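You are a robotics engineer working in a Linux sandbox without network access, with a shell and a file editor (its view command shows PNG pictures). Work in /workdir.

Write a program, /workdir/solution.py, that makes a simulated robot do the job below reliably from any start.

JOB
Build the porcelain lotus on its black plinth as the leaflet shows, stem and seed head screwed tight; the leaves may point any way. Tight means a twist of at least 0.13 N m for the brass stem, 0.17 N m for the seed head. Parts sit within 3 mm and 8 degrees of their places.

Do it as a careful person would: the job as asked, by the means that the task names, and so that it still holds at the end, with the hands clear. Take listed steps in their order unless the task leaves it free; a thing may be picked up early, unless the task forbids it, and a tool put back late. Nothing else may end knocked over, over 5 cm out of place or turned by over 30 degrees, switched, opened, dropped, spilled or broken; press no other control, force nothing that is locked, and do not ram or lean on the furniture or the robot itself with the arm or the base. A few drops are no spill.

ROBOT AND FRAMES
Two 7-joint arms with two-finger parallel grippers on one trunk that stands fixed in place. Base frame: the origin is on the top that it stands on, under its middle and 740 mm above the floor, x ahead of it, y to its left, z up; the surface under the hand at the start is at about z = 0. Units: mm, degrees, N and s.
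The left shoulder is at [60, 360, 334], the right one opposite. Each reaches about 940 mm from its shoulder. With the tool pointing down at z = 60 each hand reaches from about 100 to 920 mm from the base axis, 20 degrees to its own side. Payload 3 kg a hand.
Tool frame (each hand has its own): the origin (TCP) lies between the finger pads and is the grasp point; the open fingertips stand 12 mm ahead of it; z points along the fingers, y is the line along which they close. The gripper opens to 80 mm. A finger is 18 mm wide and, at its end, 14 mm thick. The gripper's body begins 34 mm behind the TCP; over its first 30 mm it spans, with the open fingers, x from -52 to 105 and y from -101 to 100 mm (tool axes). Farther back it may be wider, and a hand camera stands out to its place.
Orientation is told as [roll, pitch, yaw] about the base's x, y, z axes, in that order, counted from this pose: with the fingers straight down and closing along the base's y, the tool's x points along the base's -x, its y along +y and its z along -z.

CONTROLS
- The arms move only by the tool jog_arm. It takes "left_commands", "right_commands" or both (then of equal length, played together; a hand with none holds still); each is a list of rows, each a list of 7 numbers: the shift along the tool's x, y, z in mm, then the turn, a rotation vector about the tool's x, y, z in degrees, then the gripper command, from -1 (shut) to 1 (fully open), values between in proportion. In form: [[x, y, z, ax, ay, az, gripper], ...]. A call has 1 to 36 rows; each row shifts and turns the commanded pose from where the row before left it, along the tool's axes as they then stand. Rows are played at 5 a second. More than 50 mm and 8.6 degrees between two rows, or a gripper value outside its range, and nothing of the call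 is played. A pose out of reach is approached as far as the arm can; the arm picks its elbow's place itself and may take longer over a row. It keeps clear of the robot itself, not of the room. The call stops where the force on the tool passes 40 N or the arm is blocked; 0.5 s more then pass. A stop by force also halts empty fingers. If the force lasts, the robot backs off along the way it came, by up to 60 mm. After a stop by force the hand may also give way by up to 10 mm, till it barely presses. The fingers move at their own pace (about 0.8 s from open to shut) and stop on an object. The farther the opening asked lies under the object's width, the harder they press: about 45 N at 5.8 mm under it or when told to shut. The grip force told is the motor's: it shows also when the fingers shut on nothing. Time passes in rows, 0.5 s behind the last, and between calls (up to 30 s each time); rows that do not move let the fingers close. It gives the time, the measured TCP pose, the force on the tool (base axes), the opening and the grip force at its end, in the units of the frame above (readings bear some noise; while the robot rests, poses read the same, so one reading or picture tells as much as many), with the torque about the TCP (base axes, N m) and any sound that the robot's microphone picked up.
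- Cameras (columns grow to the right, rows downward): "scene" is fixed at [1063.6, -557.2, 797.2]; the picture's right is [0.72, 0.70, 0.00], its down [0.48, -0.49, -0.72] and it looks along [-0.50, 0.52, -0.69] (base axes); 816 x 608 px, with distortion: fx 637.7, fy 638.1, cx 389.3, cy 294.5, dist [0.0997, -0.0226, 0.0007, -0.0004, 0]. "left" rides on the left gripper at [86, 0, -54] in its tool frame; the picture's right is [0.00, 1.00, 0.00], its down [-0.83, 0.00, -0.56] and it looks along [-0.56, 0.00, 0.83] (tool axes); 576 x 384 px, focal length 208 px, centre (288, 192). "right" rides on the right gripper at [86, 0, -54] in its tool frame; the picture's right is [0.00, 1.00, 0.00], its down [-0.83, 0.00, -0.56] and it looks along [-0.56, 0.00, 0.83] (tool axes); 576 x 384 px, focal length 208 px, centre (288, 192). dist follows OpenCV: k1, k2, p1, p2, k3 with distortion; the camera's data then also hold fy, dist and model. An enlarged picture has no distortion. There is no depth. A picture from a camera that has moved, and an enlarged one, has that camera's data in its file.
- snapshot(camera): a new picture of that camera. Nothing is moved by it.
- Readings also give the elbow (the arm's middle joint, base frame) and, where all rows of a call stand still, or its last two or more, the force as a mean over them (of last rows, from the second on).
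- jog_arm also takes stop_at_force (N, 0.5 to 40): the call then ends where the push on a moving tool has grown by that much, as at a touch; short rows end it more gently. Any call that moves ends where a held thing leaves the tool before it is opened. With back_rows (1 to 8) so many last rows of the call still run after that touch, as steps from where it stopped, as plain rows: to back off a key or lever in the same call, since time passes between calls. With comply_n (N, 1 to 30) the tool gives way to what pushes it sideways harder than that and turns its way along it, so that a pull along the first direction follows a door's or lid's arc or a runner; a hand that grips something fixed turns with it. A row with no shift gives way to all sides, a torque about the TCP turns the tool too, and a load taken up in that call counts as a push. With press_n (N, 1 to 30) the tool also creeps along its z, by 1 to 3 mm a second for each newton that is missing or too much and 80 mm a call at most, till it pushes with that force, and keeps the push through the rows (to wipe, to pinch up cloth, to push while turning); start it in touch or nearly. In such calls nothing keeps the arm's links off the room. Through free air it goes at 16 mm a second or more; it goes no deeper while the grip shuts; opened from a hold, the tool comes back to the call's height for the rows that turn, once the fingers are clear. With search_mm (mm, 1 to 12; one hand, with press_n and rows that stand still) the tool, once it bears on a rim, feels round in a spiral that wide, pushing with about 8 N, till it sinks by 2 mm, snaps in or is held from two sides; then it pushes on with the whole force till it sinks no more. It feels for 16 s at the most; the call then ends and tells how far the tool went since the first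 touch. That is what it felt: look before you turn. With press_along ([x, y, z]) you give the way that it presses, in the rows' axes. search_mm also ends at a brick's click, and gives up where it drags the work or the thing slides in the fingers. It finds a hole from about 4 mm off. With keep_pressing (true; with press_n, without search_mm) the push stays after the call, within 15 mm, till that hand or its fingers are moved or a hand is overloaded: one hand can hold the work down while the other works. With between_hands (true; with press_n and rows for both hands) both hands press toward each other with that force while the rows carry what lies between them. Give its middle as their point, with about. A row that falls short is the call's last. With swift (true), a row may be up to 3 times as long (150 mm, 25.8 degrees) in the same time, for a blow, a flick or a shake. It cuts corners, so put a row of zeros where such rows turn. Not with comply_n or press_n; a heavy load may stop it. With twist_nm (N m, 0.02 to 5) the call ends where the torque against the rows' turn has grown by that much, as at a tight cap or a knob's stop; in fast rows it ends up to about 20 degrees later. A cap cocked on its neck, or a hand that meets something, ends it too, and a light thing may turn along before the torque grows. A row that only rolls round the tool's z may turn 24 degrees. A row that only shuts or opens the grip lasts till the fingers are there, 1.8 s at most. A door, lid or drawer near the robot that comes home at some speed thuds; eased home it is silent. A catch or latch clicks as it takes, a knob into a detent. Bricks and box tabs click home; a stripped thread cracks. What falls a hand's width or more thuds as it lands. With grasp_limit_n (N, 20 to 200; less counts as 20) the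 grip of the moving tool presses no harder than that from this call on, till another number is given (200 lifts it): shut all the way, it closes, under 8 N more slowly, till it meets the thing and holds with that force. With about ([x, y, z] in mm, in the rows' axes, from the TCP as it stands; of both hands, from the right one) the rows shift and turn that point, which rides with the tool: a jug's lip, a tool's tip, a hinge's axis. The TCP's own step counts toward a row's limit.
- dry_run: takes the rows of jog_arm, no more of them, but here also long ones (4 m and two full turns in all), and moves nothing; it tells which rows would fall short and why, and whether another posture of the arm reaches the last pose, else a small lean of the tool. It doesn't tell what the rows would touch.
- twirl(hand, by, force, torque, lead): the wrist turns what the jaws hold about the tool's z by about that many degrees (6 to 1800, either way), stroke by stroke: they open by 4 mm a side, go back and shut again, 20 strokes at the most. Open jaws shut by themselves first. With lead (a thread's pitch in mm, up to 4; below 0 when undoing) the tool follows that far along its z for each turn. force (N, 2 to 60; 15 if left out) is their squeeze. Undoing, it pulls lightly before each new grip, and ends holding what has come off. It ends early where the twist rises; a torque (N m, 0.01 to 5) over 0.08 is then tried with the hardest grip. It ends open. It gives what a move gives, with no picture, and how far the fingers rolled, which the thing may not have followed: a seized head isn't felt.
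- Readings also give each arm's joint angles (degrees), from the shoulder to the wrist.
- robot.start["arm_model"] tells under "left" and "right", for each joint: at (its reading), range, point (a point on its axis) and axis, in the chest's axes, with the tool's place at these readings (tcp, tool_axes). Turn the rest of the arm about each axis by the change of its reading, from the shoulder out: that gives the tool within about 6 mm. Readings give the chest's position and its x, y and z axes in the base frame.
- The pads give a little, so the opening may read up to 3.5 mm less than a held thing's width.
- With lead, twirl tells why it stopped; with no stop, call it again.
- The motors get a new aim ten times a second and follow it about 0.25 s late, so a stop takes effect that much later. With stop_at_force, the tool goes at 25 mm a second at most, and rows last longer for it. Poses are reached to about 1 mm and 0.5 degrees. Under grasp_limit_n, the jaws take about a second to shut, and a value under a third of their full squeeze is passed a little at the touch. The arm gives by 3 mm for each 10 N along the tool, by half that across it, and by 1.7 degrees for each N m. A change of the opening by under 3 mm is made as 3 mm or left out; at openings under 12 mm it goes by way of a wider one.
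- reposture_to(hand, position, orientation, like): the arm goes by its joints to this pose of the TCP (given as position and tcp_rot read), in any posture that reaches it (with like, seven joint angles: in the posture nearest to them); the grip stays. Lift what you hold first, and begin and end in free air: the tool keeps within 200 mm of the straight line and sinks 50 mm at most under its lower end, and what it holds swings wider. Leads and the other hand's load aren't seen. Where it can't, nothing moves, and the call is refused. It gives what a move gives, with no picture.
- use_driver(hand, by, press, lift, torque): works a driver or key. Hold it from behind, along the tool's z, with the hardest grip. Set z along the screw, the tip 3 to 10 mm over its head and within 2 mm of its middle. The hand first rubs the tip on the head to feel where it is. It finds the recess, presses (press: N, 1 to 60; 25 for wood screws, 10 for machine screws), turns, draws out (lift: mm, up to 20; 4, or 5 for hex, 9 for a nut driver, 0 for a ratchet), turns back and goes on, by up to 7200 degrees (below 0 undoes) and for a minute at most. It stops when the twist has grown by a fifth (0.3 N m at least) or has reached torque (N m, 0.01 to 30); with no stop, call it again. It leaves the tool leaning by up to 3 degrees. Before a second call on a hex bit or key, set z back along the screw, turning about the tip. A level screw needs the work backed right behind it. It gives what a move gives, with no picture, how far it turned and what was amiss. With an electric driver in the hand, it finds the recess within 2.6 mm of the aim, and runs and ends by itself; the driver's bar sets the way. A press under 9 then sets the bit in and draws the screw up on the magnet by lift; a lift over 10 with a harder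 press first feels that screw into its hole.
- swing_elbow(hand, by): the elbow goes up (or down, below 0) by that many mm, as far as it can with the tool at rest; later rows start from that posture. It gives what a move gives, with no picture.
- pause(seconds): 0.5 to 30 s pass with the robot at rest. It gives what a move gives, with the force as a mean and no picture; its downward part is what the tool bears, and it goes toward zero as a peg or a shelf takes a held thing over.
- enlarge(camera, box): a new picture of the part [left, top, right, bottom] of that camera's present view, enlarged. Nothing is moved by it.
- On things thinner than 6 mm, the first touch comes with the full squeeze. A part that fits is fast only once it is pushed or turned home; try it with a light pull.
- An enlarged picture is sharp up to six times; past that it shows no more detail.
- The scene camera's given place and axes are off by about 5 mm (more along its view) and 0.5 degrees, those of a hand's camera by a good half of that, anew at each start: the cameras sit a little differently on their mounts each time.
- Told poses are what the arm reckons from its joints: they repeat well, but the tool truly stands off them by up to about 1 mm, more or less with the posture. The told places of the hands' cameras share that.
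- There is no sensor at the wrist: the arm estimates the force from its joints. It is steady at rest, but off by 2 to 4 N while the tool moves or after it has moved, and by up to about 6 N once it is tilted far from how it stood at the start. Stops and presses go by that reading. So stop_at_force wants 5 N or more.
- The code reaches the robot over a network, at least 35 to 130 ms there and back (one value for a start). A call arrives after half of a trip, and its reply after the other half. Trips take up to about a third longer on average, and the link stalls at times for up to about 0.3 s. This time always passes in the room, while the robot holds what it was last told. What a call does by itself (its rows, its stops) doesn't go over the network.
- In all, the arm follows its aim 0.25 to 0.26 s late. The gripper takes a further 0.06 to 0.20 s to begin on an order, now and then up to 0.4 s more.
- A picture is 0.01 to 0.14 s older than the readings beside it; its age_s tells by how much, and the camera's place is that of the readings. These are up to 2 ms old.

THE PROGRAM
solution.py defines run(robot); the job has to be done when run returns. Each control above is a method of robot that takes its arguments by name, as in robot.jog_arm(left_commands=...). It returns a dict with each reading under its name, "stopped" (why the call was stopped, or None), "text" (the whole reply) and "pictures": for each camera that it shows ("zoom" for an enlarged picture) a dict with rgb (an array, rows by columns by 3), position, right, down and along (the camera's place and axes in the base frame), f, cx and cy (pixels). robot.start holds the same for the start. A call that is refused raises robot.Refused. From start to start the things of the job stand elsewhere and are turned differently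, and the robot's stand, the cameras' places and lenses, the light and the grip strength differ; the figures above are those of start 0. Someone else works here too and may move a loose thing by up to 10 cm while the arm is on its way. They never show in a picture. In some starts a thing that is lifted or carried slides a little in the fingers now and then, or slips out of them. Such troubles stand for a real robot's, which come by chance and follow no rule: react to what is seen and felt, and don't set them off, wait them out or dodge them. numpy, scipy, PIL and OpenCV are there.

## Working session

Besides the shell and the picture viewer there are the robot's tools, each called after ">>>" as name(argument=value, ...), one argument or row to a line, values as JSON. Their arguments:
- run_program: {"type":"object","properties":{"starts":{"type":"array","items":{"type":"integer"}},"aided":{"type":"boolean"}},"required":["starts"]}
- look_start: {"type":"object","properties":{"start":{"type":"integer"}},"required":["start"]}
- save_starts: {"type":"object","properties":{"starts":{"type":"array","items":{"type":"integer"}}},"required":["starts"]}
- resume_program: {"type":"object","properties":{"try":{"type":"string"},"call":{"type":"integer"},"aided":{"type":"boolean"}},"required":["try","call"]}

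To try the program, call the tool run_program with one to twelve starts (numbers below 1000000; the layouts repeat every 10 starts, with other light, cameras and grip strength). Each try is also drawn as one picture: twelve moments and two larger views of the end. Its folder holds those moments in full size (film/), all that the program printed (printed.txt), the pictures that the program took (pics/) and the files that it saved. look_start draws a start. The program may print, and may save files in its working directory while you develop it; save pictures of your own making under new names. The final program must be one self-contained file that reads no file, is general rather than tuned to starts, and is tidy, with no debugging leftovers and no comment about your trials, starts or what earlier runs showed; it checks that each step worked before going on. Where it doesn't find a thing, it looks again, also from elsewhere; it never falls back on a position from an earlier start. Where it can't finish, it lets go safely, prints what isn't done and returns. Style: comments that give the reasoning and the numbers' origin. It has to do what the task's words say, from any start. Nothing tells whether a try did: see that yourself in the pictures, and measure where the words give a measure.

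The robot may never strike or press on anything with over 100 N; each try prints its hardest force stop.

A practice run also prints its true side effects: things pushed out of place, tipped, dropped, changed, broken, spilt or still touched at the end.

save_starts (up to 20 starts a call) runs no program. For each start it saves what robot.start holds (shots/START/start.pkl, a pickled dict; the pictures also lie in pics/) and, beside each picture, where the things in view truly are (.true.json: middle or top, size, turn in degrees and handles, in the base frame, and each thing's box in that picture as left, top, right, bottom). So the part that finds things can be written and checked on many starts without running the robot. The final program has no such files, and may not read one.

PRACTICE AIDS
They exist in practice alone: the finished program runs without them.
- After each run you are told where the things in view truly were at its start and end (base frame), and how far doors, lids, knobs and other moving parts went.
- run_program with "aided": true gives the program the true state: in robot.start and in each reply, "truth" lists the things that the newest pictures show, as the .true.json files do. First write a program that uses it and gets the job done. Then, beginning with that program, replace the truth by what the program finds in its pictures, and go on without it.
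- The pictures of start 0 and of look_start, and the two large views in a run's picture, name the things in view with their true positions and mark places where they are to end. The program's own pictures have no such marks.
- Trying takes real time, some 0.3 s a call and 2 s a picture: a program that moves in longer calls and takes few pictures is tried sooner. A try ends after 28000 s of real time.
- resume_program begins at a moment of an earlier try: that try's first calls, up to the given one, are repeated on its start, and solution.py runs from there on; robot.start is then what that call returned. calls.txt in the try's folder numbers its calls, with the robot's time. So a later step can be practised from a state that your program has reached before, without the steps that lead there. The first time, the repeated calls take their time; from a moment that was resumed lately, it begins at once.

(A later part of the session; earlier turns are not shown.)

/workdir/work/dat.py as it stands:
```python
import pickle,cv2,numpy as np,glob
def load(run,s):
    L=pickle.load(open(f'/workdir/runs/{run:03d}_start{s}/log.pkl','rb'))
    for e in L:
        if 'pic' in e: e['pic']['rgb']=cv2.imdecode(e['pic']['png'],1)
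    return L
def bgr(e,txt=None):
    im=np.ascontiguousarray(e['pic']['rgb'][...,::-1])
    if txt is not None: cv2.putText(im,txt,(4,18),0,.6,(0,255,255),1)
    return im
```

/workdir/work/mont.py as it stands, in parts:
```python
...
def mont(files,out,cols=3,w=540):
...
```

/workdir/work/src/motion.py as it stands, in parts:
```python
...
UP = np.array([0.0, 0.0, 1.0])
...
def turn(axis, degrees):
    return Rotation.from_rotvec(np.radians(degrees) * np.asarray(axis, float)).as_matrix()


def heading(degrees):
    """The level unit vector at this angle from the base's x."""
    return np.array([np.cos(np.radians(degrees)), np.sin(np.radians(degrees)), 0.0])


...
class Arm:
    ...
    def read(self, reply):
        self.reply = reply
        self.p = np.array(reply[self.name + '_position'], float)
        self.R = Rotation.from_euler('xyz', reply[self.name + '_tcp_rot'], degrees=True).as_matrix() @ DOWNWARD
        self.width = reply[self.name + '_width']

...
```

View /workdir/work/a.png

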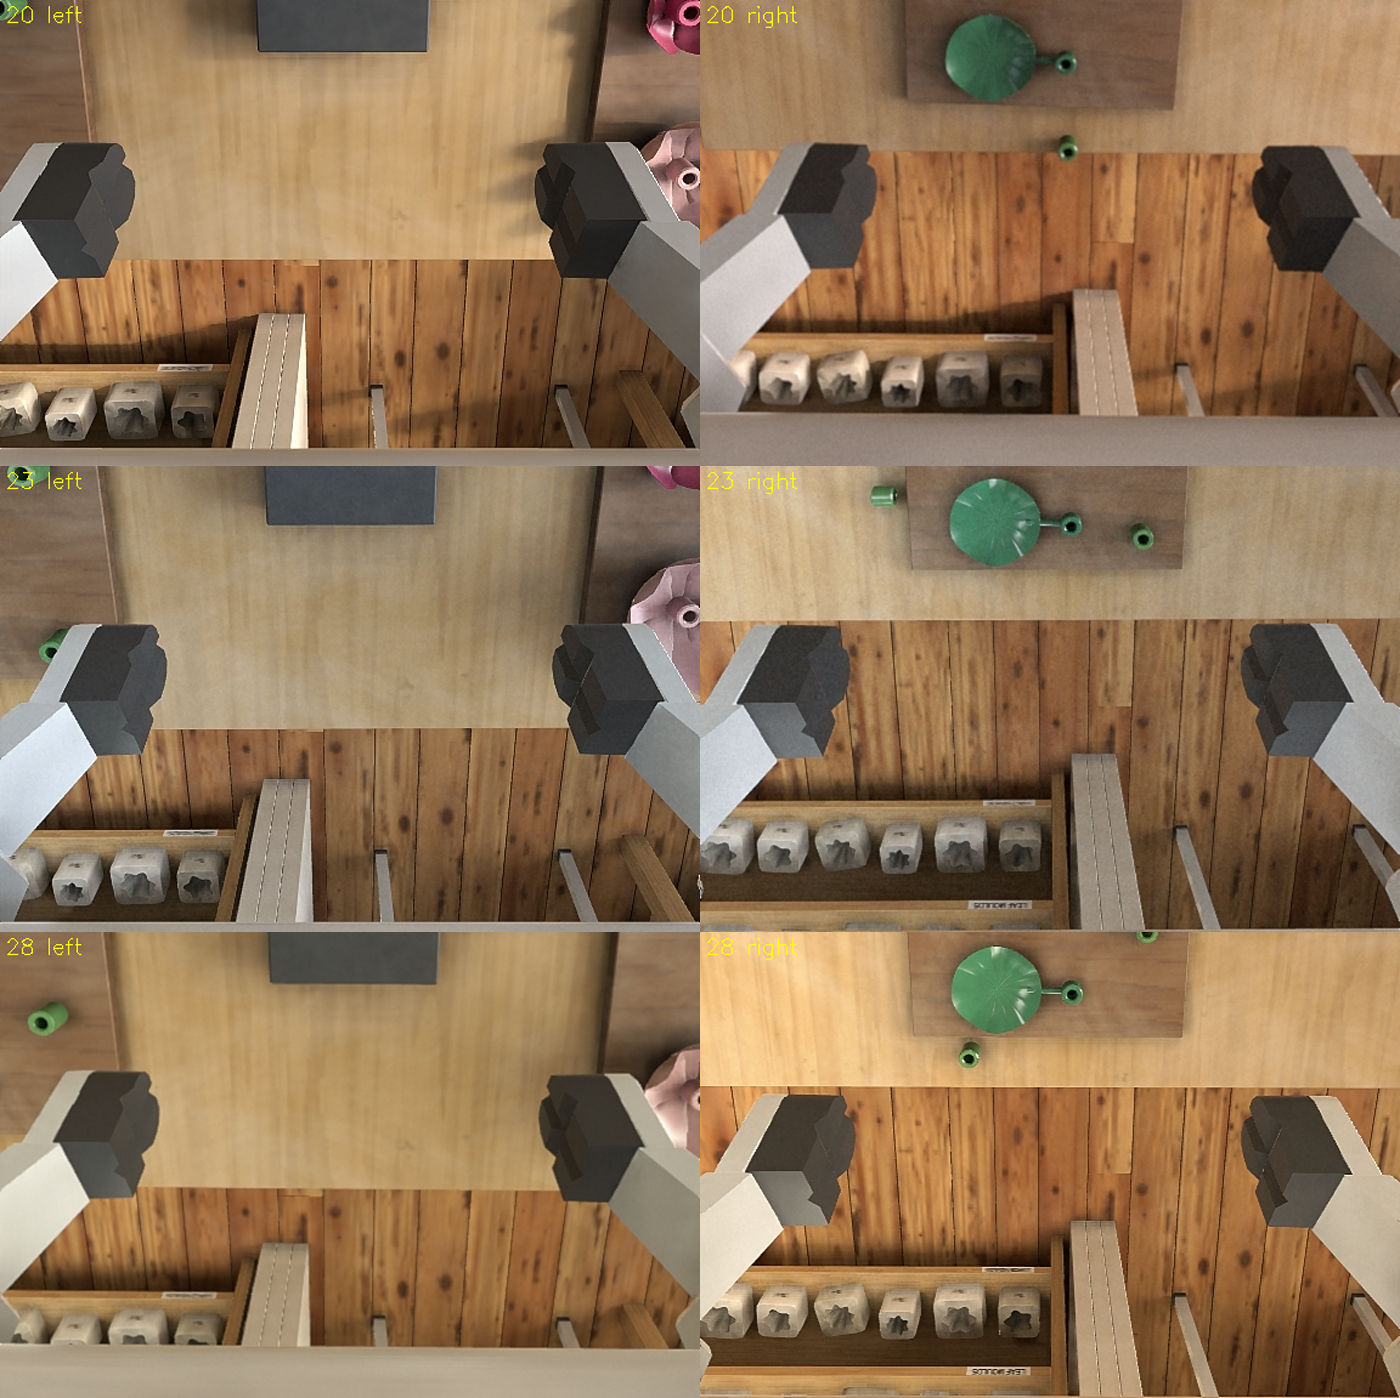

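```bash
cd /workdir; python3 - <<'E'
import sys; sys.path.insert(0,'work')
from dat import *; from mont import mont
ims=[]
for s,names in ((26,['widest','wide p','narrow','smallest','seed','sepal','large','small lotus']),(27,['widest','bead','brass'])):
    L=load(14,s)
    for n in names: ims+=[bgr(e,f"{s} {e['tag'][:9]}") for e in L if e['tag'][:2]=='A ' and n in e['tag']][:2]
mont(ims,'work/a.png',3,520)
E
```

```text
(no output)
```

View /workdir/work/a.png

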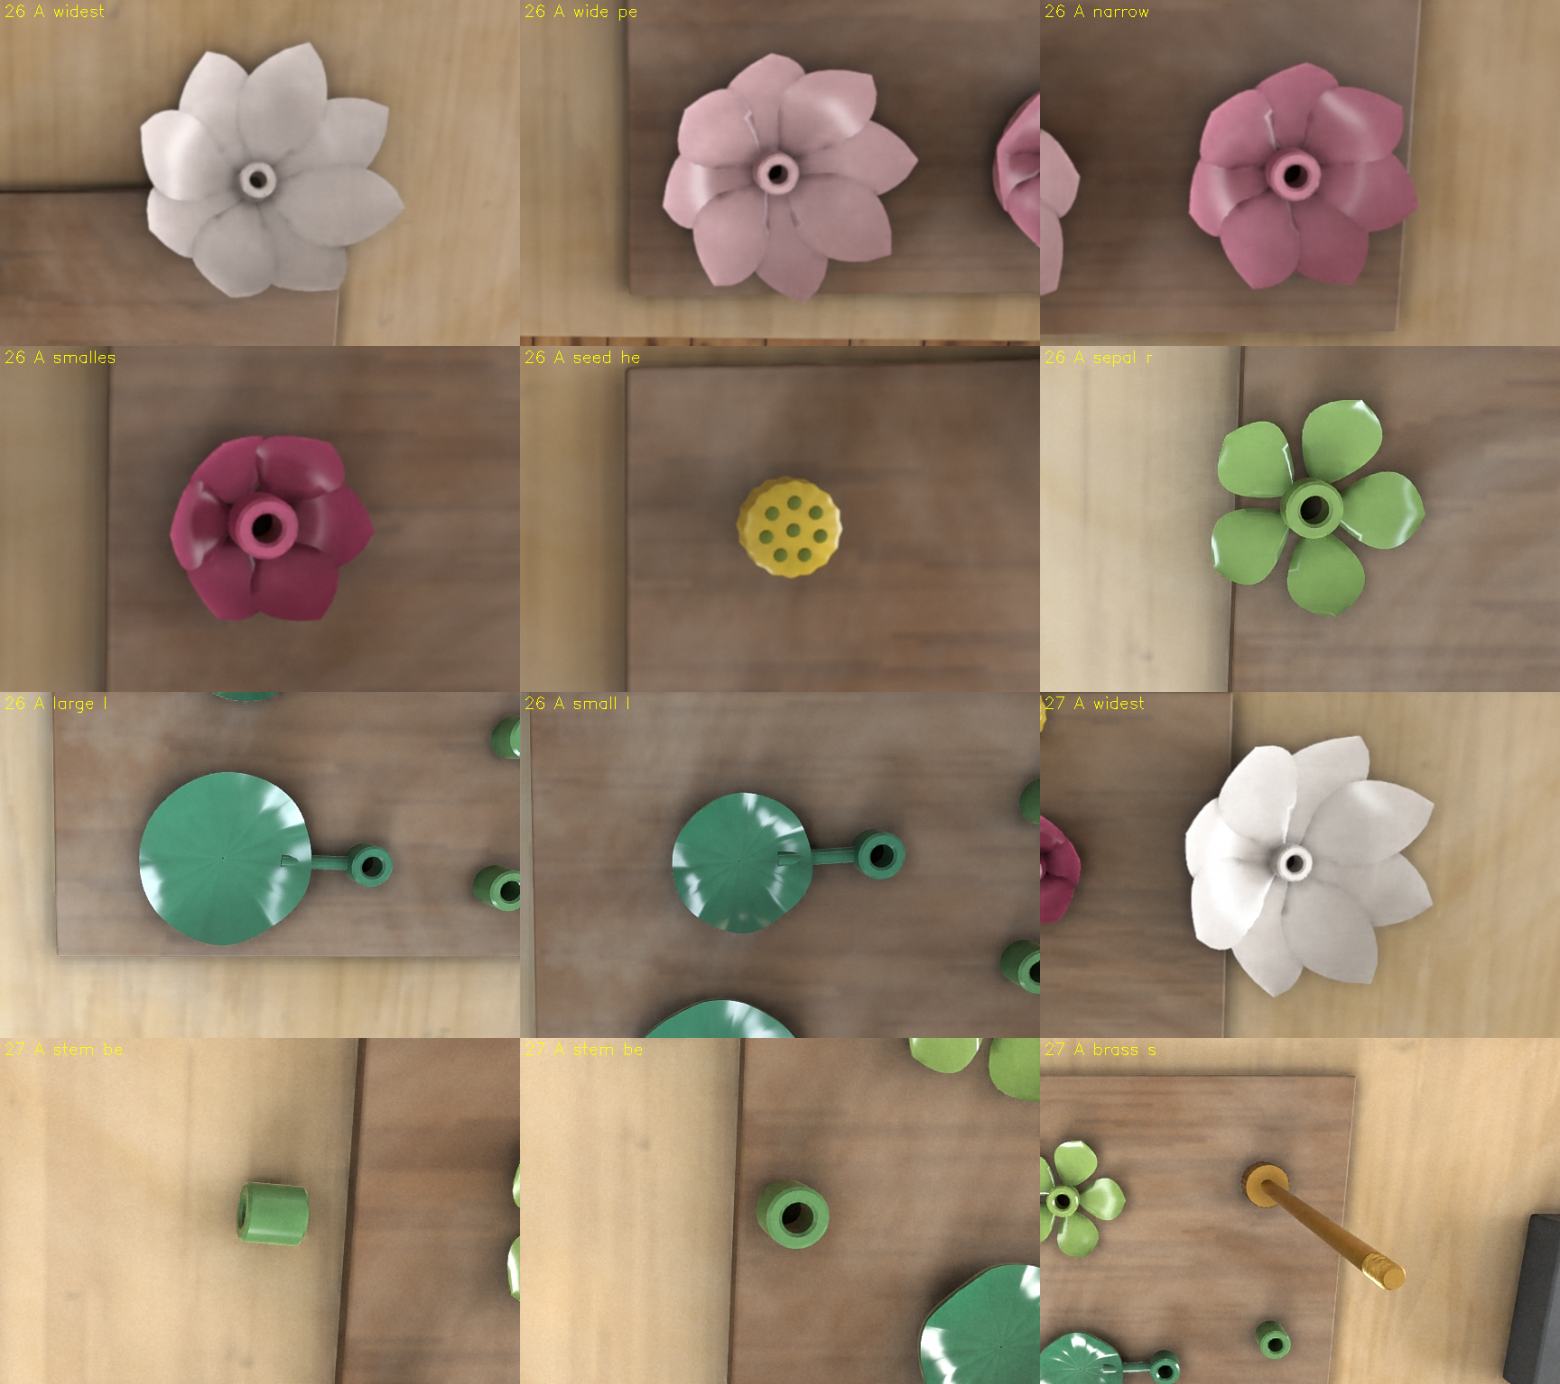

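```bash
cd /workdir; python3 - <<'E'
import sys; sys.path.insert(0,'work')
from dat import *; from mont import mont
from collections import defaultdict
def pj(c,P):
    d=np.array(P,float)-c['position']; z=d@c['along']; return np.stack([c['cx']+c['f']*(d@c['right'])/z,c['cy']+c['f']*(d@c['down'])/z],-1)
S=defaultdict(list); ims=[]
for s in range(20,30):
    L=load(14,s)
    for e in L:
        if not(e['tag']=='survey' or e['tag'].startswith('near')): continue
        c=e['pic']; im=c['rgb'].astype(float)+4
        if e['tag']=='survey' and s in(21,26,28,29): ims.append(bgr(e,str(s)))
        f=np.stack([np.log(im[...,0]/im[...,1]),np.log(im[...,2]/im[...,1]),np.log(im[...,1])],-1)
        g=np.stack(np.meshgrid(np.arange(330,700,8),np.arange(-600,600,8),[0]),-1).reshape(-1,3); uv=np.round(pj(c,g)).astype(int)
        ok=(uv[:,0]>=0)&(uv[:,0]<576)&(uv[:,1]>=0)&(uv[:,1]<240); v=f[uv[ok,1],uv[ok,0]]
        ref=np.median(v[v[:,2]>np.percentile(v[:,2],55)],0); S['ref'].append(ref)
        for t in e['truth']:
            n=t['name']; P=np.array(t['centre'],float)
            if 'leaflet' in n: continue
            r={'stem bead':7,'seed head':7,'brass stem':0}.get(n,min(t['size'][:2])*.3)
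            a=np.linspace(0,6.28,24); Q=P+np.stack([r*np.cos(a),r*np.sin(a),0*a],-1)
            if 'brass' in n: Q[:,2]=np.linspace(25,185,24)
            if 'leaf' in n: Q=P+(Q-P)*.7+17*np.array([np.cos(np.radians(t['yaw'])),np.sin(np.radians(t['yaw'])),0])
            if 'bead' in n or 'seed' in n: Q[:,2]+=8
            uv=np.round(pj(c,Q)).astype(int)
            if uv.min()<0 or uv[:,0].max()>575 or uv[:,1].max()>240 or np.hypot(*(P-c['position'])[:2])>300: continue
            S[n].append(np.median(f[uv[:,1],uv[:,0]],0)-ref)
for n,v in S.items():
    v=np.array(v); print(f'{n:22s}',len(v),*[np.round(np.percentile(v[:,i],[2,50,98]),2) for i in range(3)])
mont(ims,'work/a.png',4,420)
E
```

```text
ref                    140 [0.09 0.16 0.2 ] [-0.34 -0.26 -0.17] [4.82 5.03 5.26]
widest petal ring      41 [-0.1  -0.09 -0.07] [0.15 0.2  0.22] [-0.07  0.06  0.22]
wide petal ring        32 [0.05 0.06 0.11] [0.22 0.24 0.26] [-0.35 -0.12  0.02]
narrow petal ring      31 [0.27 0.3  0.35] [0.31 0.35 0.37] [-0.79 -0.56 -0.39]
smallest petal ring    54 [0.56 0.62 0.71] [0.47 0.52 0.58] [-1.42 -1.17 -0.98]
seed head              47 [-0.07 -0.02 -0.01] [-0.79 -0.66 -0.55] [-0.13  0.03  0.17]
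petal board            40 [0.04 0.07 0.09] [0.01 0.05 0.08] [-0.61 -0.52 -0.37]
lotus plinth           54 [-0.18 -0.16 -0.14] [0.2  0.25 0.27] [-0.87 -0.73 -0.31]
large lotus leaf       47 [-0.74 -0.68 -0.6 ] [-0.07 -0.04  0.01] [-0.51 -0.34 -0.23]
stem bead              181 [-0.44 -0.37 -0.03] [-0.23 -0.12  0.01] [-0.73 -0.41 -0.09]
small lotus leaf       64 [-0.71 -0.65 -0.54] [-0.07 -0.03  0.04] [-0.62 -0.45 -0.26]
sepal ring             72 [-0.34 -0.32 -0.27] [-0.39 -0.32 -0.17] [-0.31 -0.16 -0.02]
brass stem             33 [-0.15  0.2   0.28] [-0.62 -0.44  0.24] [-1.04 -0.78 -0.38]
stem board             54 [0.03 0.05 0.06] [0.02 0.04 0.07] [-0.57 -0.48 -0.37]
```

View /workdir/work/a.png

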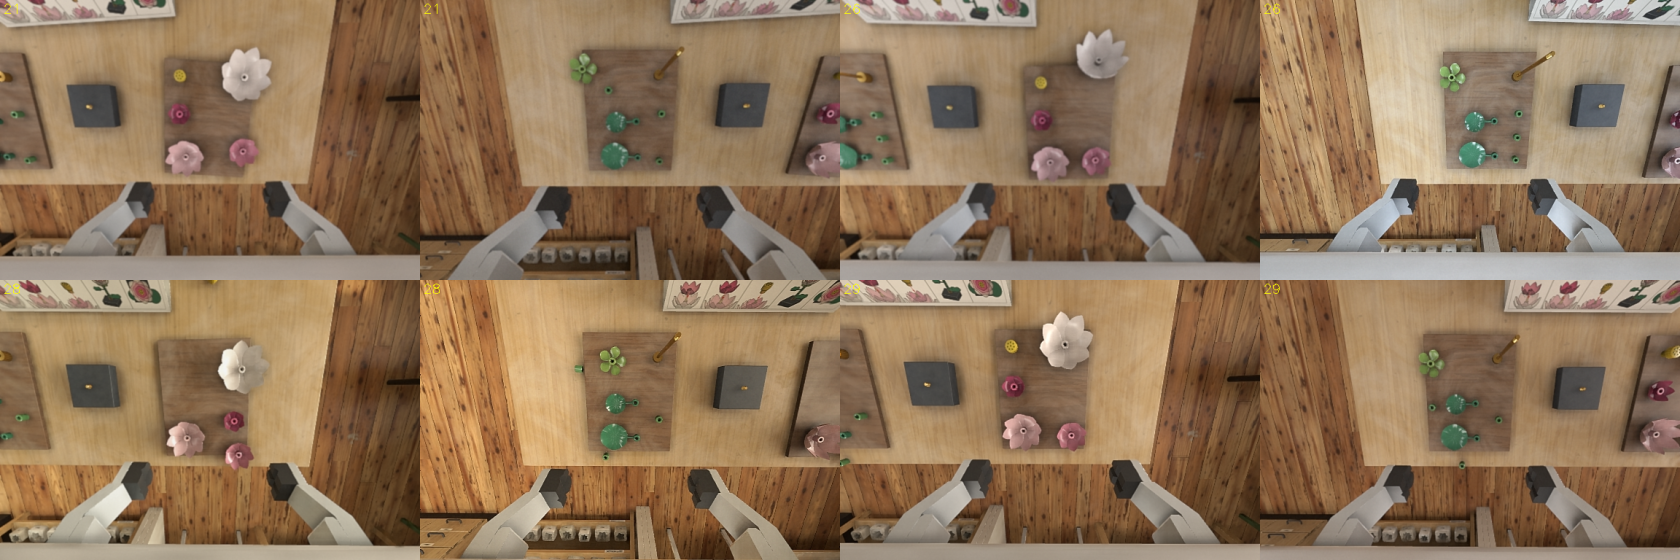

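```bash
cd /workdir; cat > work/src/vision.py <<'E'


# ---------------------------------------------------------------- pictures and edge fitting

class View:
    """One picture of a hand camera, its told place corrected by the camera's mount error."""

    def __init__(self, picture, mount):
        axes = np.column_stack([picture['right'], picture['down'], picture['along']])
        self.eye = np.array(picture['position'], float) + axes @ mount[:3]
        self.axes = axes @ turn(mount[3:], 1)
        self.f, self.centre = picture['f'], np.array([picture['cx'], picture['cy']]) - 0.5
        self.rgb = np.float32(picture['rgb'])
        self.even = cv2.GaussianBlur(self.rgb, (0, 0), 1.0) / (np.median(self.rgb) + 30)
        self.fields = {}

    def project(self, points):
        q = (points - self.eye) @ self.axes
        return self.centre + self.f * q[..., :2] / np.maximum(q[..., 2:], 1.0)

    def onto(self, pixels, z):
        """Where the rays through these pixels meet the height z."""
        flat = (np.asarray(pixels, float) - self.centre) / self.f
        rays = flat @ self.axes[:, :2].T + self.axes[:, 2]
        return self.eye + rays * (np.asarray(z, float) - self.eye[2])[..., None] / rays[..., 2:]

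    def pixels_per_mm(self, point):
        return self.f / max((point - self.eye) @ self.axes[:, 2], 1.0)

    def inside(self, pixels):
        return np.all((pixels > 1) & (pixels < np.array(self.rgb.shape[1::-1]) - 2), axis=-1)

    def sample(self, image, pixels):
        flat = np.float32(pixels).reshape(-1, pixels.shape[-2], 2)
        values = cv2.remap(image, flat, None, cv2.INTER_LINEAR, borderMode=cv2.BORDER_REPLICATE)
        return values.reshape(pixels.shape[:-1] + image.shape[2:])

    def edge_field(self, blur):
        """Products of the colour gradient (xx, xy, yy), scaled so that a step reads the same
        at any blur."""
        if blur not in self.fields:
            soft = cv2.GaussianBlur(self.even, (0, 0), blur)
            gx, gy = (cv2.Sobel(soft, cv2.CV_32F, *d) * np.hypot(blur, 1.5) / 3.2 for d in ((1, 0), (0, 1)))
            self.fields[blur] = np.dstack([(a * b).sum(2) for a, b in ((gx, gx), (gx, gy), (gy, gy))])
        return self.fields[blur]


# A shape is an array with one row for each edge point: place, tangent, the normals of the two
# faces that meet there, and a radius. A row with a radius lies on the part's axis and stands
# for the outline of a cylinder, which depends on where it is seen from.

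def curve(points, face_a=0.0, face_b=0.0, radius=0.0):
    rows = np.zeros((len(points), 13))
    tangents = np.gradient(points, axis=0)
    rows[:, :3], rows[:, 3:6] = points, tangents / np.linalg.norm(tangents, axis=1, keepdims=True)
    rows[:, 6:9], rows[:, 9:12], rows[:, 12] = face_a, face_b, radius
    return rows


def line(a, b, count, *more):
    return curve(np.linspace(a, b, count + 2, dtype=float)[1:-1], *more)


def circle(radius, z, cap=1, side=0, count=24, x=0.0, y=0.0):
    """A rim, seen if its cap (facing up, or down for -1) or its side is."""
    angles = np.arange(-1, count + 1) * 2 * np.pi / count
    out = np.column_stack([np.cos(angles), np.sin(angles), 0 * angles])
    return curve(out * radius + [x, y, z], cap * UP, side * out + cap * UP * (side == 0))[1:-1]


def flanks(radius, low, high, count):
    return np.vstack([line(low * UP, high * UP, count, 0, 0, r) for r in (radius, -radius)])


def trace(shape, view, places, turns):
    """Pixels, unit normals and visibility of the shape's points, for many poses at once."""
    sight = np.einsum('nji,nj->ni', turns, view.eye - places)[:, None] - shape[:, :3]
    across = np.stack([-sight[..., 1], sight[..., 0], 0 * sight[..., 0]], -1)
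    local = shape[:, :3] + shape[:, 12:] * across / (np.linalg.norm(across, axis=-1, keepdims=True) + 1e-9)
    points = places[:, None] + local @ turns.transpose(0, 2, 1)
    pixels = view.project(points)
    along = view.project(points + shape[:, 3:6] @ turns.transpose(0, 2, 1)) - pixels
    normals = along[..., ::-1] * [1, -1] / (np.linalg.norm(along, axis=-1, keepdims=True) + 1e-9)
    facing = np.maximum((sight * shape[:, 6:9]).sum(-1), (sight * shape[:, 9:12]).sum(-1)) >= 0
    return pixels, normals, facing


def scores(shape, views, places, turns, slack):
    """For each pose, the share of its edge points that have an edge within about `slack` mm."""
    total = 0.0
    for view in views:
        pixels, n, facing = trace(shape, view, places, turns)
        blur = round(max(0.6 * slack * view.pixels_per_mm(places[0]), 1.0))
        xx, xy, yy = np.moveaxis(view.sample(view.edge_field(blur), pixels), -1, 0)
        across = xx * n[..., 0] ** 2 + 2 * xy * n[..., 0] * n[..., 1] + yy * n[..., 1] ** 2
        step = np.sqrt(np.maximum(across - 2 * (xx + yy - across), 0))     # only edges that run our way
        total += (step / (step + 0.12) * facing * view.inside(pixels)).sum(1) / facing.sum(1)
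    return total / len(views)


def nearest_edges(view, pixels, normals, reach):
    """Offset along each normal (pixels) to the best edge within reach, and its weight."""
    offsets = np.arange(-np.ceil(reach) - 2, np.ceil(reach) + 3)
    strips = view.sample(view.even, pixels[:, None] + offsets[:, None] * normals[:, None])
    slope = np.linalg.norm(strips[:, 2:] - strips[:, :-2], axis=2)
    before, middle, after = slope[:, :-2], slope[:, 1:-1], slope[:, 2:]
    merit = middle * ((middle >= before) & (middle >= after)) * np.exp(-(offsets[2:-2] / reach) ** 2)
    best = np.arange(len(pixels)), merit.argmax(1)
    peak = 0.5 * (after - before)[best] / ((2 * middle - before - after)[best] + 1e-6)
    return offsets[2:-2][best[1]] + np.clip(peak, -0.5, 0.5), (merit[best] / (merit[best] + 0.08)) ** 2


def descend(traces, count, stiffness, reaches):
    """Robust Gauss-Newton fit of `count` parameters to the nearest edges. traces(x) gives, for
    rows x of parameters, (view, pixels per mm, pixels, normals, visibility) of each view."""
    x = np.zeros(count)
    for reach in reaches:
        matrix, vector = np.diag(stiffness * np.ones(count)), -stiffness * x
        for view, scale, pixels, normals, facing in traces(x + np.vstack([0 * x, 0.1 * np.eye(count)])):
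            offsets, weights = nearest_edges(view, pixels[0], normals[0], max(reach * scale, 2.0))
            offsets = offsets / scale
            weights *= facing[0] * view.inside(pixels[0]) / (1 + (2.5 * offsets / reach) ** 2)
            slopes = ((pixels[1:] - pixels[0]) * normals[0]).sum(-1) / (0.1 * scale)
            matrix, vector = matrix + (slopes * weights) @ slopes.T, vector + slopes @ (weights * offsets)
        x = x + np.linalg.solve(matrix, vector)
    return x


def refine(shape, views, place, axes, shifts, spins=(), reaches=(2, 2, 1.5, 1, 1, 0.6, 0.6)):
    """Fits a pose, letting it shift along `shifts` and turn about `spins` (base frame)."""
    shifts, spins = np.reshape(shifts, (-1, 3)), np.reshape(spins, (-1, 3))

    def poses(x):
        return place + x[:, :len(shifts)] @ shifts, turn(x[:, len(shifts):] @ spins, 1) @ axes

    def traces(x):
        return [(view, view.pixels_per_mm(place), *trace(shape, view, *poses(x))) for view in views]

    places, turns = poses(descend(traces, len(shifts) + len(spins), 1e-3, reaches)[None])
    return places[0], turns[0]
E
cat > work/lib.py <<'E'
import sys,os; sys.path.insert(0,'/workdir/work')
from dat import *; from mont import mont
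def use(*names,g=None):
    g=g if g is not None else sys._getframe(1).f_globals
    for n in names: exec(compile(open(f'/workdir/work/src/{n}.py').read(),n,'exec'),g)
def draw(g,view,shape,p,R,crop=None,im=None,col=(0,255,0)):
    im=np.ascontiguousarray(np.uint8(view.rgb)[...,::-1]) if im is None else im
    px,n,f=g['trace'](shape,view,p[None],R[None])
    for u,ok in zip(px[0],f[0]):
        if ok and abs(u).max()<3000: cv2.circle(im,tuple(np.int32(u*16)),16,col,-1,cv2.LINE_AA,4)
    if crop:
        c=px[0].mean(0); h=int(max(np.ptp(px[0],axis=0).max()*.5*crop,20)); im=cv2.getRectSubPix(im,(2*h,2*h),(float(c[0]),float(c[1])))
    return im
E
cat > work/t_cal.py <<'E'
from lib import *
use('motion','vision')
def plinth(H=54.5):
    out=[]
    for k in range(4):
        n,t=heading(90*k),heading(90*k+90)
        out+=[line(n*H-t*H+30*UP,n*H+t*H+30*UP,12,UP,n)]
    return np.vstack(out)
res={}
for s in range(20,30):
    L=load(14,s)
    for h in('left','right'):
        E=[e for e in L if e['hand']==h and e['tag'].startswith('plinth') and e['tag']!='plinth held']
        P=np.array([470,40 if s%10 in(2,6) else -10,0.])
        V=[View(e['pic'],np.zeros(6)) for e in E]
        sh=plinth(55)
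        def traces(X):
            out=[]
            for v,e in zip(V,E):
                eye,ax=v.eye,v.axes; T=[]
                for x in X:
                    v.eye=eye+ax@x[:3]; v.axes=ax@turn(x[3:6],1); T.append(trace(sh,v,(P+[x[6],x[7],0])[None],turn(UP,x[8])[None]))
                v.eye,v.axes=eye,ax
                out.append((v,v.pixels_per_mm(P),*[np.concatenate(t) for t in zip(*T)]))
            return out
        x=descend(traces,9,np.array([.002,.002,.002,.3,.3,.3,.001,.001,.001]),(10,10,8,6,4,3,2,2,1,1))
        r=np.concatenate([nearest_edges(v,p[0],n[0],4)[0]/k for v,k,p,n,f in traces(x[None])])
        print(s,h[0],np.round(x,2),'rms',np.round(r.std(),2)); res[s,h]=x
pickle.dump(res,open('/workdir/work/cal_plinth.pkl','wb'))
mont([bgr(e) for e in E]+[bgr(e) for e in L if e['tag'] in('plinth held','held stem','held stem top','pre stem','tip above','tip v','tip 40','held stem n','pre stem n')],'/workdir/work/a.png',4,420)
E
cd work; python3 t_cal.py
```

```text
20 l [ 0.84  0.41  3.78 -0.3   0.35  0.09  0.27 -0.67  0.05] rms 0.86
20 r [-1.77 -4.34 -4.47 -0.7  -0.43 -0.08  0.02 -1.33 -0.06] rms 0.77
21 l [ 0.84  1.96 -6.39  0.18 -0.02  0.06  0.07 -0.08  0.35] rms 0.16
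21 r [-1.46  2.95  7.52  0.21 -0.21  0.31 -0.23  0.44 -0.36] rms 0.47
22 l [-0.96 -1.44  4.2   0.12 -0.07  0.01  0.65 -0.24 -0.29] rms 0.31
22 r [ 2.61  1.8  -7.36  0.04  0.09  0.66 -0.37 -0.47 -0.72] rms 0.26
23 l [-3.16 -6.09 -0.78 -0.87  0.17  0.11 -0.04 -0.88 -0.12] rms 0.42
23 r [ 3.82 -2.83  0.08 -0.42 -0.38 -0.2   0.76 -1.91  0.04] rms 0.41
24 l [-0.52 -5.8  -5.06 -0.88  0.42  0.23  0.12 -1.01 -0.35] rms 0.33
24 r [ 2.43 -4.33  0.57 -0.52 -0.45 -0.13 -0.17 -0.47  0.41] rms 0.4
25 l [-0.14 -7.1  -4.86 -0.96  0.33  0.21 -0.62 -1.15 -0.29] rms 0.79
25 r [ 2.75 -8.71 -4.37 -0.9  -0.43 -0.11 -0.74 -1.31  0.05] rms 0.52
26 l [-1.42  1.05 -5.03  0.28  0.04 -0.01 -0.34 -0.38 -0.22] rms 0.28
26 r [-2.68  3.06 -6.12 -0.09  0.11 -0.2  -0.58 -0.79  0.13] rms 0.36
27 l [ 0.46  2.8  -0.02  0.27  0.13  0.09  0.67 -0.75 -0.39] rms 0.31
27 r [-2.02  0.06 -3.12 -0.03  0.03  0.04 -0.25 -0.59 -0.01] rms 0.3
28 l [-2.09 -4.16 -2.64 -0.82  0.29 -0.11 -0.07 -0.34 -0.17] rms 0.49
28 r [ 2.13 -8.52 -2.02 -0.96 -0.41 -0.1  -0.01 -0.57 -0.14] rms 0.32
29 l [-1.85  3.04  0.89 -0.28  0.29 -0.02 -0.09 -0.5  -0.18] rms 0.24
29 r [-0.39 -1.31 -4.38  0.04 -0.01 -0.03  0.2  -0.64 -0.14] rms 0.29
```

View /workdir/work/a.png

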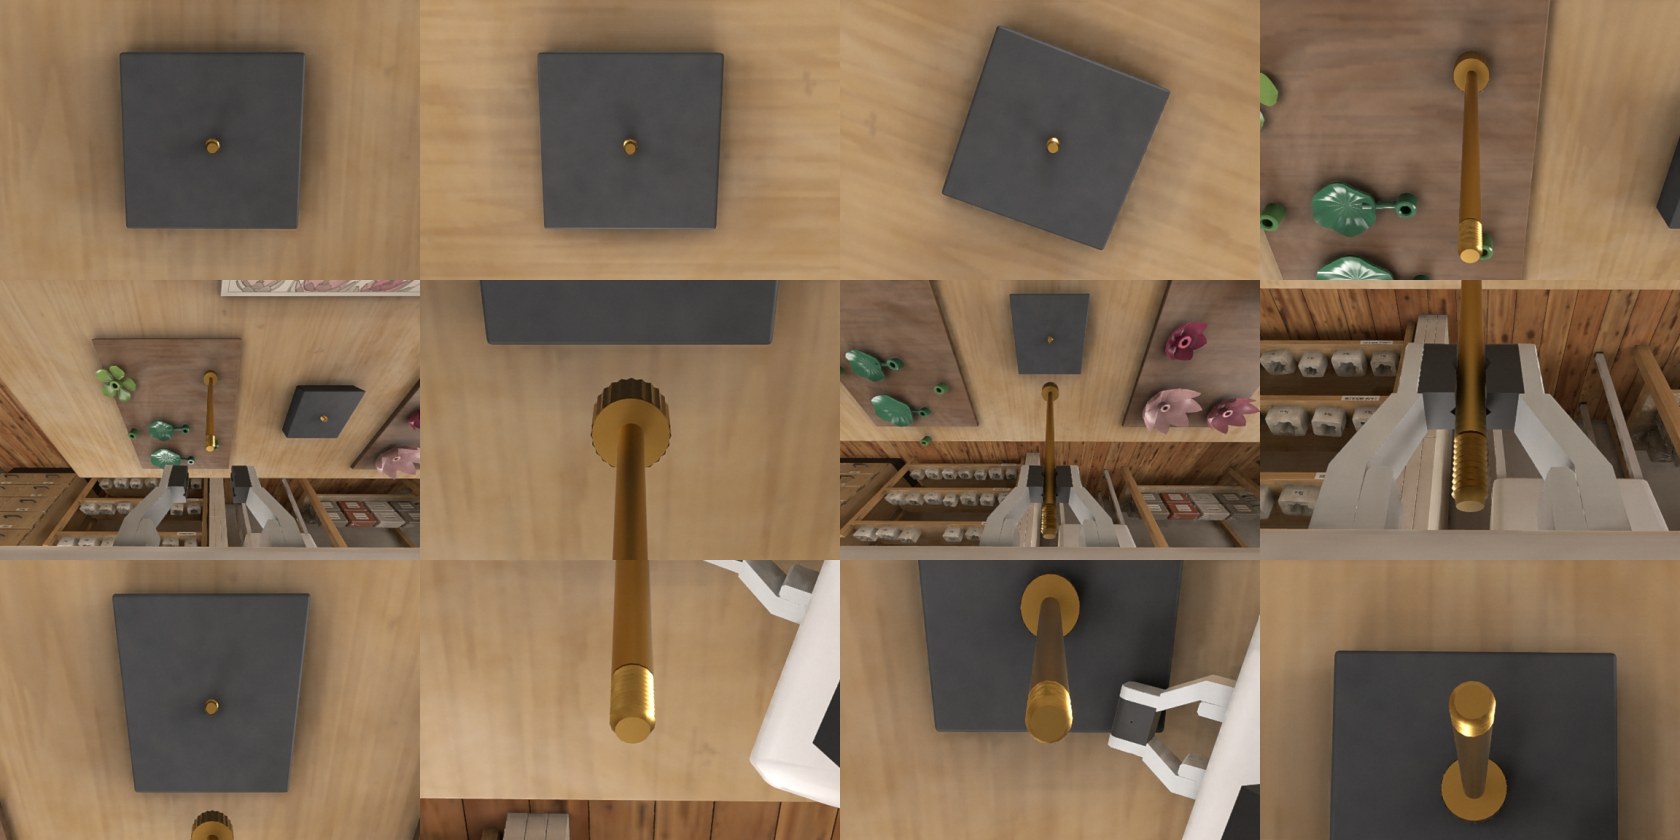

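```bash
cd /workdir/work; cat > t_cal2.py <<'E'
from lib import *
from scipy.optimize import least_squares
use('motion','vision')
def pads(w,g):
    x1,z1,y2,z2,y3,x4,y2b=g; out=[]
    for s in(1,-1):
        P=lambda x,y,z:[x,s*(w/2+y),z]
        out+=[line(P(x1,2,z1),P(x1,y2-1,z1),8),line(P(x1,y2,z1-1),P(x1,y2b,z2+1),12),line(P(x1-2,y3,z2),P(x4+1,y3,z2),10),line(P(x4,2,z2),P(x4,y3-1,z2),6)]
    return np.vstack(out)
def plinth(H,z):
    out=[]
    for k in range(4):
        n,t=heading(90*k),heading(90*k+90)
        out+=[line(n*H-t*50+z*UP,n*H+t*50+z*UP,12)]
    return np.vstack(out)
def grid(*a): return np.stack(np.meshgrid(*a,indexing='ij'),-1).reshape(-1,len(a))
g=np.array([9,11,11.5,-8,10.5,-9,11.5]); cams=[]
for s in range(20,30):
    L=load(14,s)
    for h in('left','right'):
        F=[e for e in L if e['hand']==h and e['tag'].startswith('fingers')]
        E=[e for e in L if e['hand']==h and e['tag'].startswith('plinth') and e['tag']!='plinth held']
        cams.append(dict(s=s,h=h,F=F,E=E,V=[View(e['pic'],np.zeros(6)) for e in F+E],x=np.zeros(9),P=np.array([470,40 if s%10 in(2,6) else -10,0.])))
        c=cams[-1]; e=F[1]; v=c['V'][1]; G=grid(np.arange(-9,9.1,.75),np.arange(-9,9.1,.75),np.arange(-10,10.1,1.25))
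        sc=scores(pads(e['width'],g),[v],e['p']-G@v.axes.T,np.tile(e['R'],(len(G),1,1)),.8); c['x'][:3]=G[sc.argmax()]; c['sc']=sc.max()
def tr(c,i,x,g):
    v=c['V'][i]; e=(c['F']+c['E'])[i]; eye,ax=v.eye,v.axes; v.eye=eye+ax@x[:3]; v.axes=ax@turn(x[3:6],1)
    if i<2: p,n,f=trace(pads(80,g[:7]),v,e['p'][None],e['R'][None]); k=v.pixels_per_mm(e['p'])
    else: p,n,f=trace(plinth(g[7],29),v,(c['P']+[x[6],x[7],0])[None],turn(UP,x[8])[None]); k=v.pixels_per_mm(c['P'])
    v.eye,v.axes=eye,ax; return p[0],n[0],k
g=np.r_[g,55]
for it,reach in enumerate((2,1.2,.7,.5)):
    H=np.zeros((8+9*20,)*2); b=np.zeros(8+9*20); rms=[]
    for j,c in enumerate(cams):
        idx=np.r_[0:8,8+9*j:17+9*j]; rr=[]
        for i in range(5):
            p,n,k=tr(c,i,c['x'],g); r=reach if i<2 else reach*3
            o,w=nearest_edges(c['V'][i],p,n,r*k); o/=k; w=w/(1+(2.5*o/r)**2)*c['V'][i].inside(p)*(1/.15**2/10 if i<2 else 1/.6**2/24)
            z=np.r_[g,c['x']]; J=np.array([((tr(c,i,(z+d)[8:],(z+d)[:8])[0]-p)*n).sum(1)/k/.05 for d in .05*np.eye(17)])
            H[np.ix_(idx,idx)]+=(J*w)@J.T; b[idx]+=J@(w*o); rr.append(np.median(abs(o)))
        pr=1/np.array([4,4,5,.3,.3,.3,.7,.7,.5])**2; H[idx[8:],idx[8:]]+=pr; b[idx[8:]]-=pr*c['x']; rms.append(rr)
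    H[range(8),range(8)]+=.1; H[7,7]+=30; b[7]-=30*(g[7]-55)
    d=np.linalg.solve(H,b); g+=d[:8]
    for j,c in enumerate(cams): c['x']+=d[8+9*j:17+9*j]
    print(np.round(g,2),np.round(np.mean(rms,0),2))
print('sd',np.round(np.sqrt(np.diag(np.linalg.inv(H))[:8]),2))
for c,r in zip(cams,rms): print(c['s'],c['h'][0],round(c['sc'],2),np.round(c['x'],1),np.round(r,2))
print(np.mean([c['x'] for c in cams],0).round(2),np.std([c['x'] for c in cams],0).round(2))
pickle.dump({(c['s'],c['h']):c['x'] for c in cams},open('cal.pkl','wb'))
ims=[]
for c in cams[:2]:
    e=c['F'][1]; ims.append(draw(globals(),View(e['pic'],c['x'][:6]),pads(80,g[:7]),e['p'],e['R'])[90:260])
mont(ims,'a.png',1,1300)
E
python3 t_cal2.py
```

```text
[  4.42  14.23  13.01  -4.3   11.71 -13.62  13.27  54.95] [0.52 0.38 0.99 1.07 0.98]
[  0.7   16.92  15.18  -3.1   12.48 -15.55  15.39  54.96] [0.24 0.16 0.57 0.57 0.55]
[ -0.4   17.92  15.69  -2.28  12.86 -16.66  15.83  54.95] [0.21 0.16 0.57 0.46 0.41]
[ -0.57  18.21  15.66  -1.9   12.94 -17.07  15.78  54.95] [0.19 0.15 0.46 0.38 0.33]
sd [1.58 1.36 1.03 1.07 0.99 1.89 1.04 0.14]
20 l 0.67 [ 3.5  2.8  5.6  0.1 -0.1  0.   0.3 -0.2 -0. ] [0.19 0.18 0.43 0.49 0.34]
20 r 0.65 [-3.   0.4 -2.9  0.1 -0.2 -0.1  0.1 -0.2 -0. ] [0.34 0.21 0.68 0.56 0.33]
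21 l 0.6 [ 1.6 -0.4 -7.  -0.1 -0.1  0.2  0.   0.   0. ] [0.13 0.14 0.52 0.45 0.5 ]
21 r 0.66 [-3.4  2.7  8.2  0.1  0.1  0.1  0.   0.1 -0. ] [0.2  0.11 0.59 0.12 0.37]
22 l 0.67 [-0.8 -3.   5.2 -0.1 -0.1 -0.3  0.4 -0.1 -0. ] [0.06 0.05 0.3  0.19 0.37]
22 r 0.53 [ 2.4  1.7 -7.3  0.   0.2  0.  -0.2 -0.3 -0. ] [0.18 0.18 0.48 0.35 0.45]
23 l 0.67 [-2.2 -1.6  1.7 -0.  -0.  -0.1 -0.1 -0.3  0. ] [0.22 0.27 0.32 0.24 0.15]
23 r 0.68 [ 1.5 -1.5  2.1 -0.   0.1  0.1  0.3 -0.4 -0. ] [0.15 0.19 0.31 0.26 0.54]
24 l 0.67 [ 1.2  0.3 -2.5  0.1  0.1 -0.1  0.1 -0.4 -0. ] [0.08 0.06 0.4  0.23 0.27]
24 r 0.64 [-1.7 -2.6  2.2 -0.1  0.2  0.2 -0.1 -0.3  0. ] [0.18 0.17 0.44 0.3  0.49]
25 l 0.65 [ 0.8 -0.8 -2.5  0.   0.2 -0.1 -0.3 -0.2  0. ] [0.07 0.06 0.49 0.36 0.26]
25 r 0.68 [-0.4 -3.7 -2.9 -0.   0.1  0.  -0.5 -0.3 -0. ] [0.1  0.14 0.91 0.79 0.33]
26 l 0.64 [-0.9 -1.1 -4.2 -0.1 -0.  -0.  -0.2 -0.2 -0. ] [0.26 0.27 0.41 0.21 0.36]
26 r 0.56 [-2.7  2.5 -7.  -0.1  0.1  0.2 -0.3 -0.4 -0. ] [0.21 0.27 0.52 0.92 0.42]
27 l 0.67 [ 2.3  2.   1.1  0.2 -0.1 -0.3  0.4 -0.3 -0. ] [0.07 0.12 0.37 0.47 0.19]
27 r 0.65 [-2.  -0.8 -2.6 -0.1  0.1  0.1 -0.1 -0.3  0. ] [0.4  0.14 0.43 0.49 0.24]
28 l 0.66 [ 0.1  0.  -0.2  0.  -0.1 -0.4 -0.  -0.2 -0. ] [0.4  0.12 0.49 0.26 0.14]
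28 r 0.67 [ 0.4 -1.9  0.5  0.2 -0.1 -0.2  0.1 -0.2 -0. ] [0.27 0.23 0.48 0.23 0.21]
29 l 0.67 [-1.4  3.6  1.8 -0.1  0.2 -0.1 -0.1 -0.4 -0. ] [0.07 0.05 0.17 0.23 0.23]
29 r 0.67 [ 0.8 -1.7 -4.   0.  -0.2 -0.   0.1 -0.3 -0. ] [0.18 0.13 0.37 0.51 0.33]
[-0.2  -0.16 -0.73  0.    0.02 -0.04 -0.01 -0.25 -0.01] [1.92 2.06 4.2  0.1  0.12 0.16 0.22 0.13 0.02]
```

View /workdir/work/a.png

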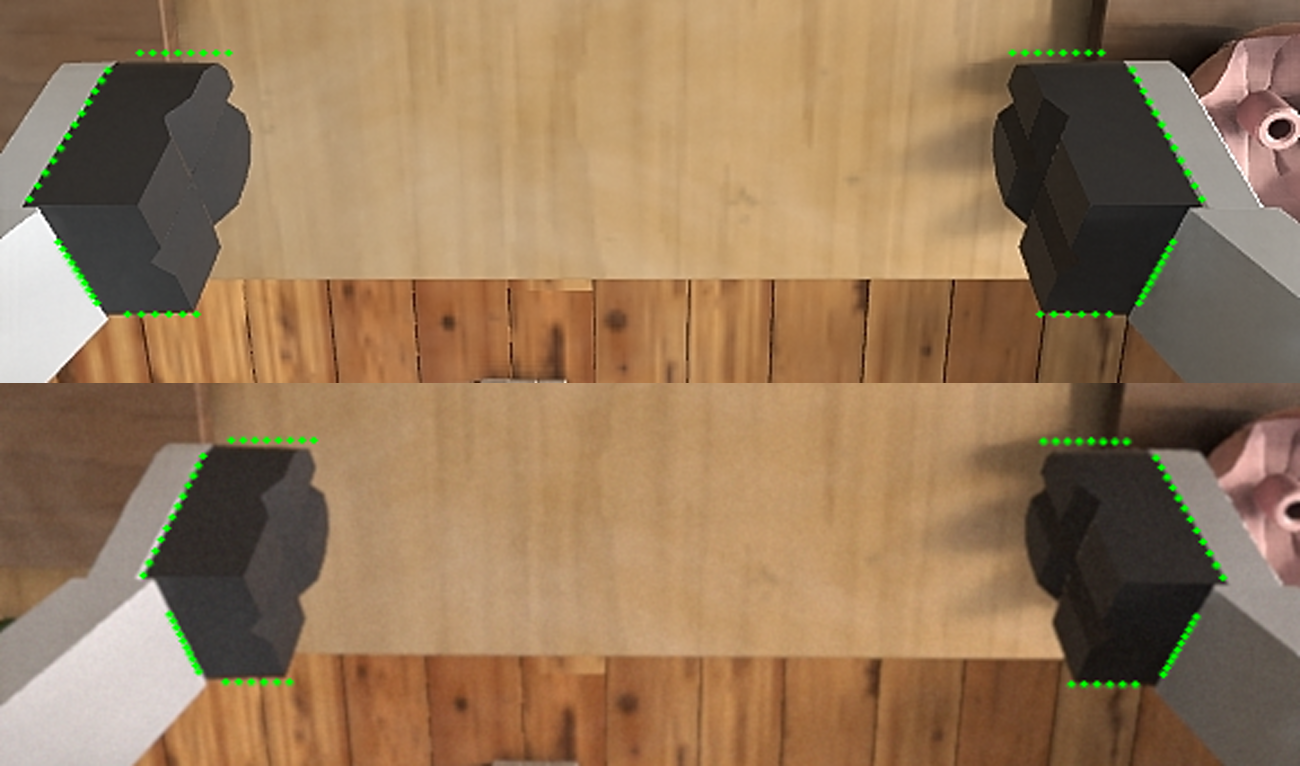

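```bash
cd /workdir/work; python3 - <<'E'
s=open('t_cal2.py').read()
s=s.replace("x1,z1,y2,z2,y3,x4,y2b=g; out=[]","y3b,z1,y2,z2,y3,z4,y2b=g; out=[]; x1=8.75; x4=-8.75")
s=s.replace("line(P(x1-2,y3,z2),P(x4+1,y3,z2),10),line(P(x4,2,z2),P(x4,y3-1,z2),6)]","line(P(x1-2,y3,z2),P(x4+1,y3b,z2),10),line(P(x4,2,z4),P(x4,y3-1,z4),6)]")
s=s.replace("g=np.array([9,11,11.5,-8,10.5,-9,11.5])","g=np.array([8.3,9.8,9.5,-8,8.3,-8,9.5])")
s=s.replace("H[range(8),range(8)]+=.1;","H[range(8),range(8)]+=.1; H[3,3]+=1e4;").replace("(2,1.2,.7,.5)","(2,2,1.2,.7,.5,.5)")
open('t_cal2.py','w').write(s)
E
python3 t_cal2.py
```

```text
[ 7.91  9.47 10.08 -8.    7.88 -6.92 10.29 55.05] [0.5  0.35 1.05 0.91 1.01]
[ 8.48  8.64 10.48 -8.    8.46 -7.21 10.54 55.14] [0.27 0.2  0.56 0.42 0.4 ]
[ 8.46  8.41 10.41 -8.    8.45 -7.25 10.45 55.15] [0.18 0.2  0.58 0.44 0.42]
[ 8.08  8.45 10.18 -8.    8.07 -7.06 10.22 55.12] [0.16 0.19 0.55 0.4  0.36]
[ 7.68  8.59  9.99 -8.    7.66 -6.81 10.03 55.09] [0.16 0.17 0.41 0.36 0.31]
[ 7.46  8.7   9.92 -8.    7.44 -6.65  9.95 55.09] [0.15 0.17 0.37 0.35 0.32]
sd [0.51 0.35 0.28 0.01 0.51 0.37 0.29 0.12]
20 l 0.67 [ 2.8  2.4  4.5  0.1  0.  -0.1  0.2 -0.3  0. ] [0.23 0.18 0.48 0.41 0.29]
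20 r 0.69 [-2.8  0.3 -3.4  0.  -0.2 -0.3  0.1 -0.3  0. ] [0.43 0.2  0.48 0.45 0.37]
21 l 0.64 [ 1.6 -0.2 -6.9 -0.1 -0.1  0.3  0.   0.   0. ] [0.09 0.15 0.33 0.27 0.34]
21 r 0.68 [-3.   2.5  6.6  0.1  0.   0.1 -0.   0.1 -0. ] [0.07 0.09 0.6  0.23 0.29]
22 l 0.7 [-0.8 -2.6  4.  -0.  -0.1 -0.3  0.4 -0.1 -0. ] [0.05 0.06 0.37 0.2  0.39]
22 r 0.69 [ 2.   1.7 -7.3  0.   0.2  0.  -0.2 -0.3 -0. ] [0.1  0.17 0.27 0.2  0.48]
23 l 0.67 [-1.9 -1.1  0.7 -0.  -0.  -0.  -0.  -0.3  0. ] [0.14 0.48 0.45 0.19 0.34]
23 r 0.68 [ 1.4 -1.2  1.1  0.   0.1  0.2  0.3 -0.3 -0. ] [0.17 0.2  0.45 0.32 0.48]
24 l 0.68 [ 1.   0.4 -2.9  0.2  0.2 -0.2  0.1 -0.4 -0. ] [0.05 0.06 0.23 0.2  0.34]
24 r 0.66 [-1.4 -2.   1.2 -0.1  0.2  0.2 -0.1 -0.2  0. ] [0.23 0.21 0.45 0.24 0.4 ]
25 l 0.67 [ 0.6 -0.6 -2.9  0.   0.2 -0.1 -0.3 -0.2  0. ] [0.07 0.05 0.27 0.57 0.17]
25 r 0.7 [-0.4 -3.3 -3.3 -0.   0.1  0.  -0.4 -0.3  0. ] [0.13 0.1  0.41 0.6  0.44]
26 l 0.65 [-1.  -0.8 -4.4 -0.  -0.  -0.1 -0.2 -0.2 -0. ] [0.17 0.3  0.19 0.17 0.18]
26 r 0.7 [-2.5  2.6 -7.1 -0.1  0.1  0.1 -0.3 -0.3 -0. ] [0.17 0.19 0.33 0.84 0.33]
27 l 0.67 [ 2.   1.8  0.4  0.1 -0.1 -0.3  0.4 -0.3 -0. ] [0.04 0.09 0.4  0.41 0.15]
27 r 0.65 [-1.5 -0.2 -3.1 -0.  -0.   0.1 -0.1 -0.3 -0. ] [0.15 0.23 0.3  0.33 0.11]
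28 l 0.66 [ 1.1  0.6 -1.3  0.1 -0.2  0.1  0.1 -0.1 -0.1] [0.4  0.19 0.58 0.36 0.41]
28 r 0.7 [ 0.2 -1.7 -0.4  0.2 -0.1 -0.2  0.1 -0.2 -0. ] [0.19 0.16 0.39 0.24 0.21]
29 l 0.68 [-1.2  3.3  1.  -0.2  0.2 -0.2 -0.1 -0.3 -0. ] [0.05 0.07 0.22 0.22 0.28]
29 r 0.68 [ 0.8 -1.2 -4.4  0.1 -0.2 -0.1  0.1 -0.3 -0. ] [0.13 0.15 0.18 0.46 0.31]
[-0.14  0.05 -1.4   0.02  0.01 -0.04  0.   -0.23 -0.01] [1.69 1.81 3.78 0.09 0.13 0.17 0.22 0.12 0.03]
```

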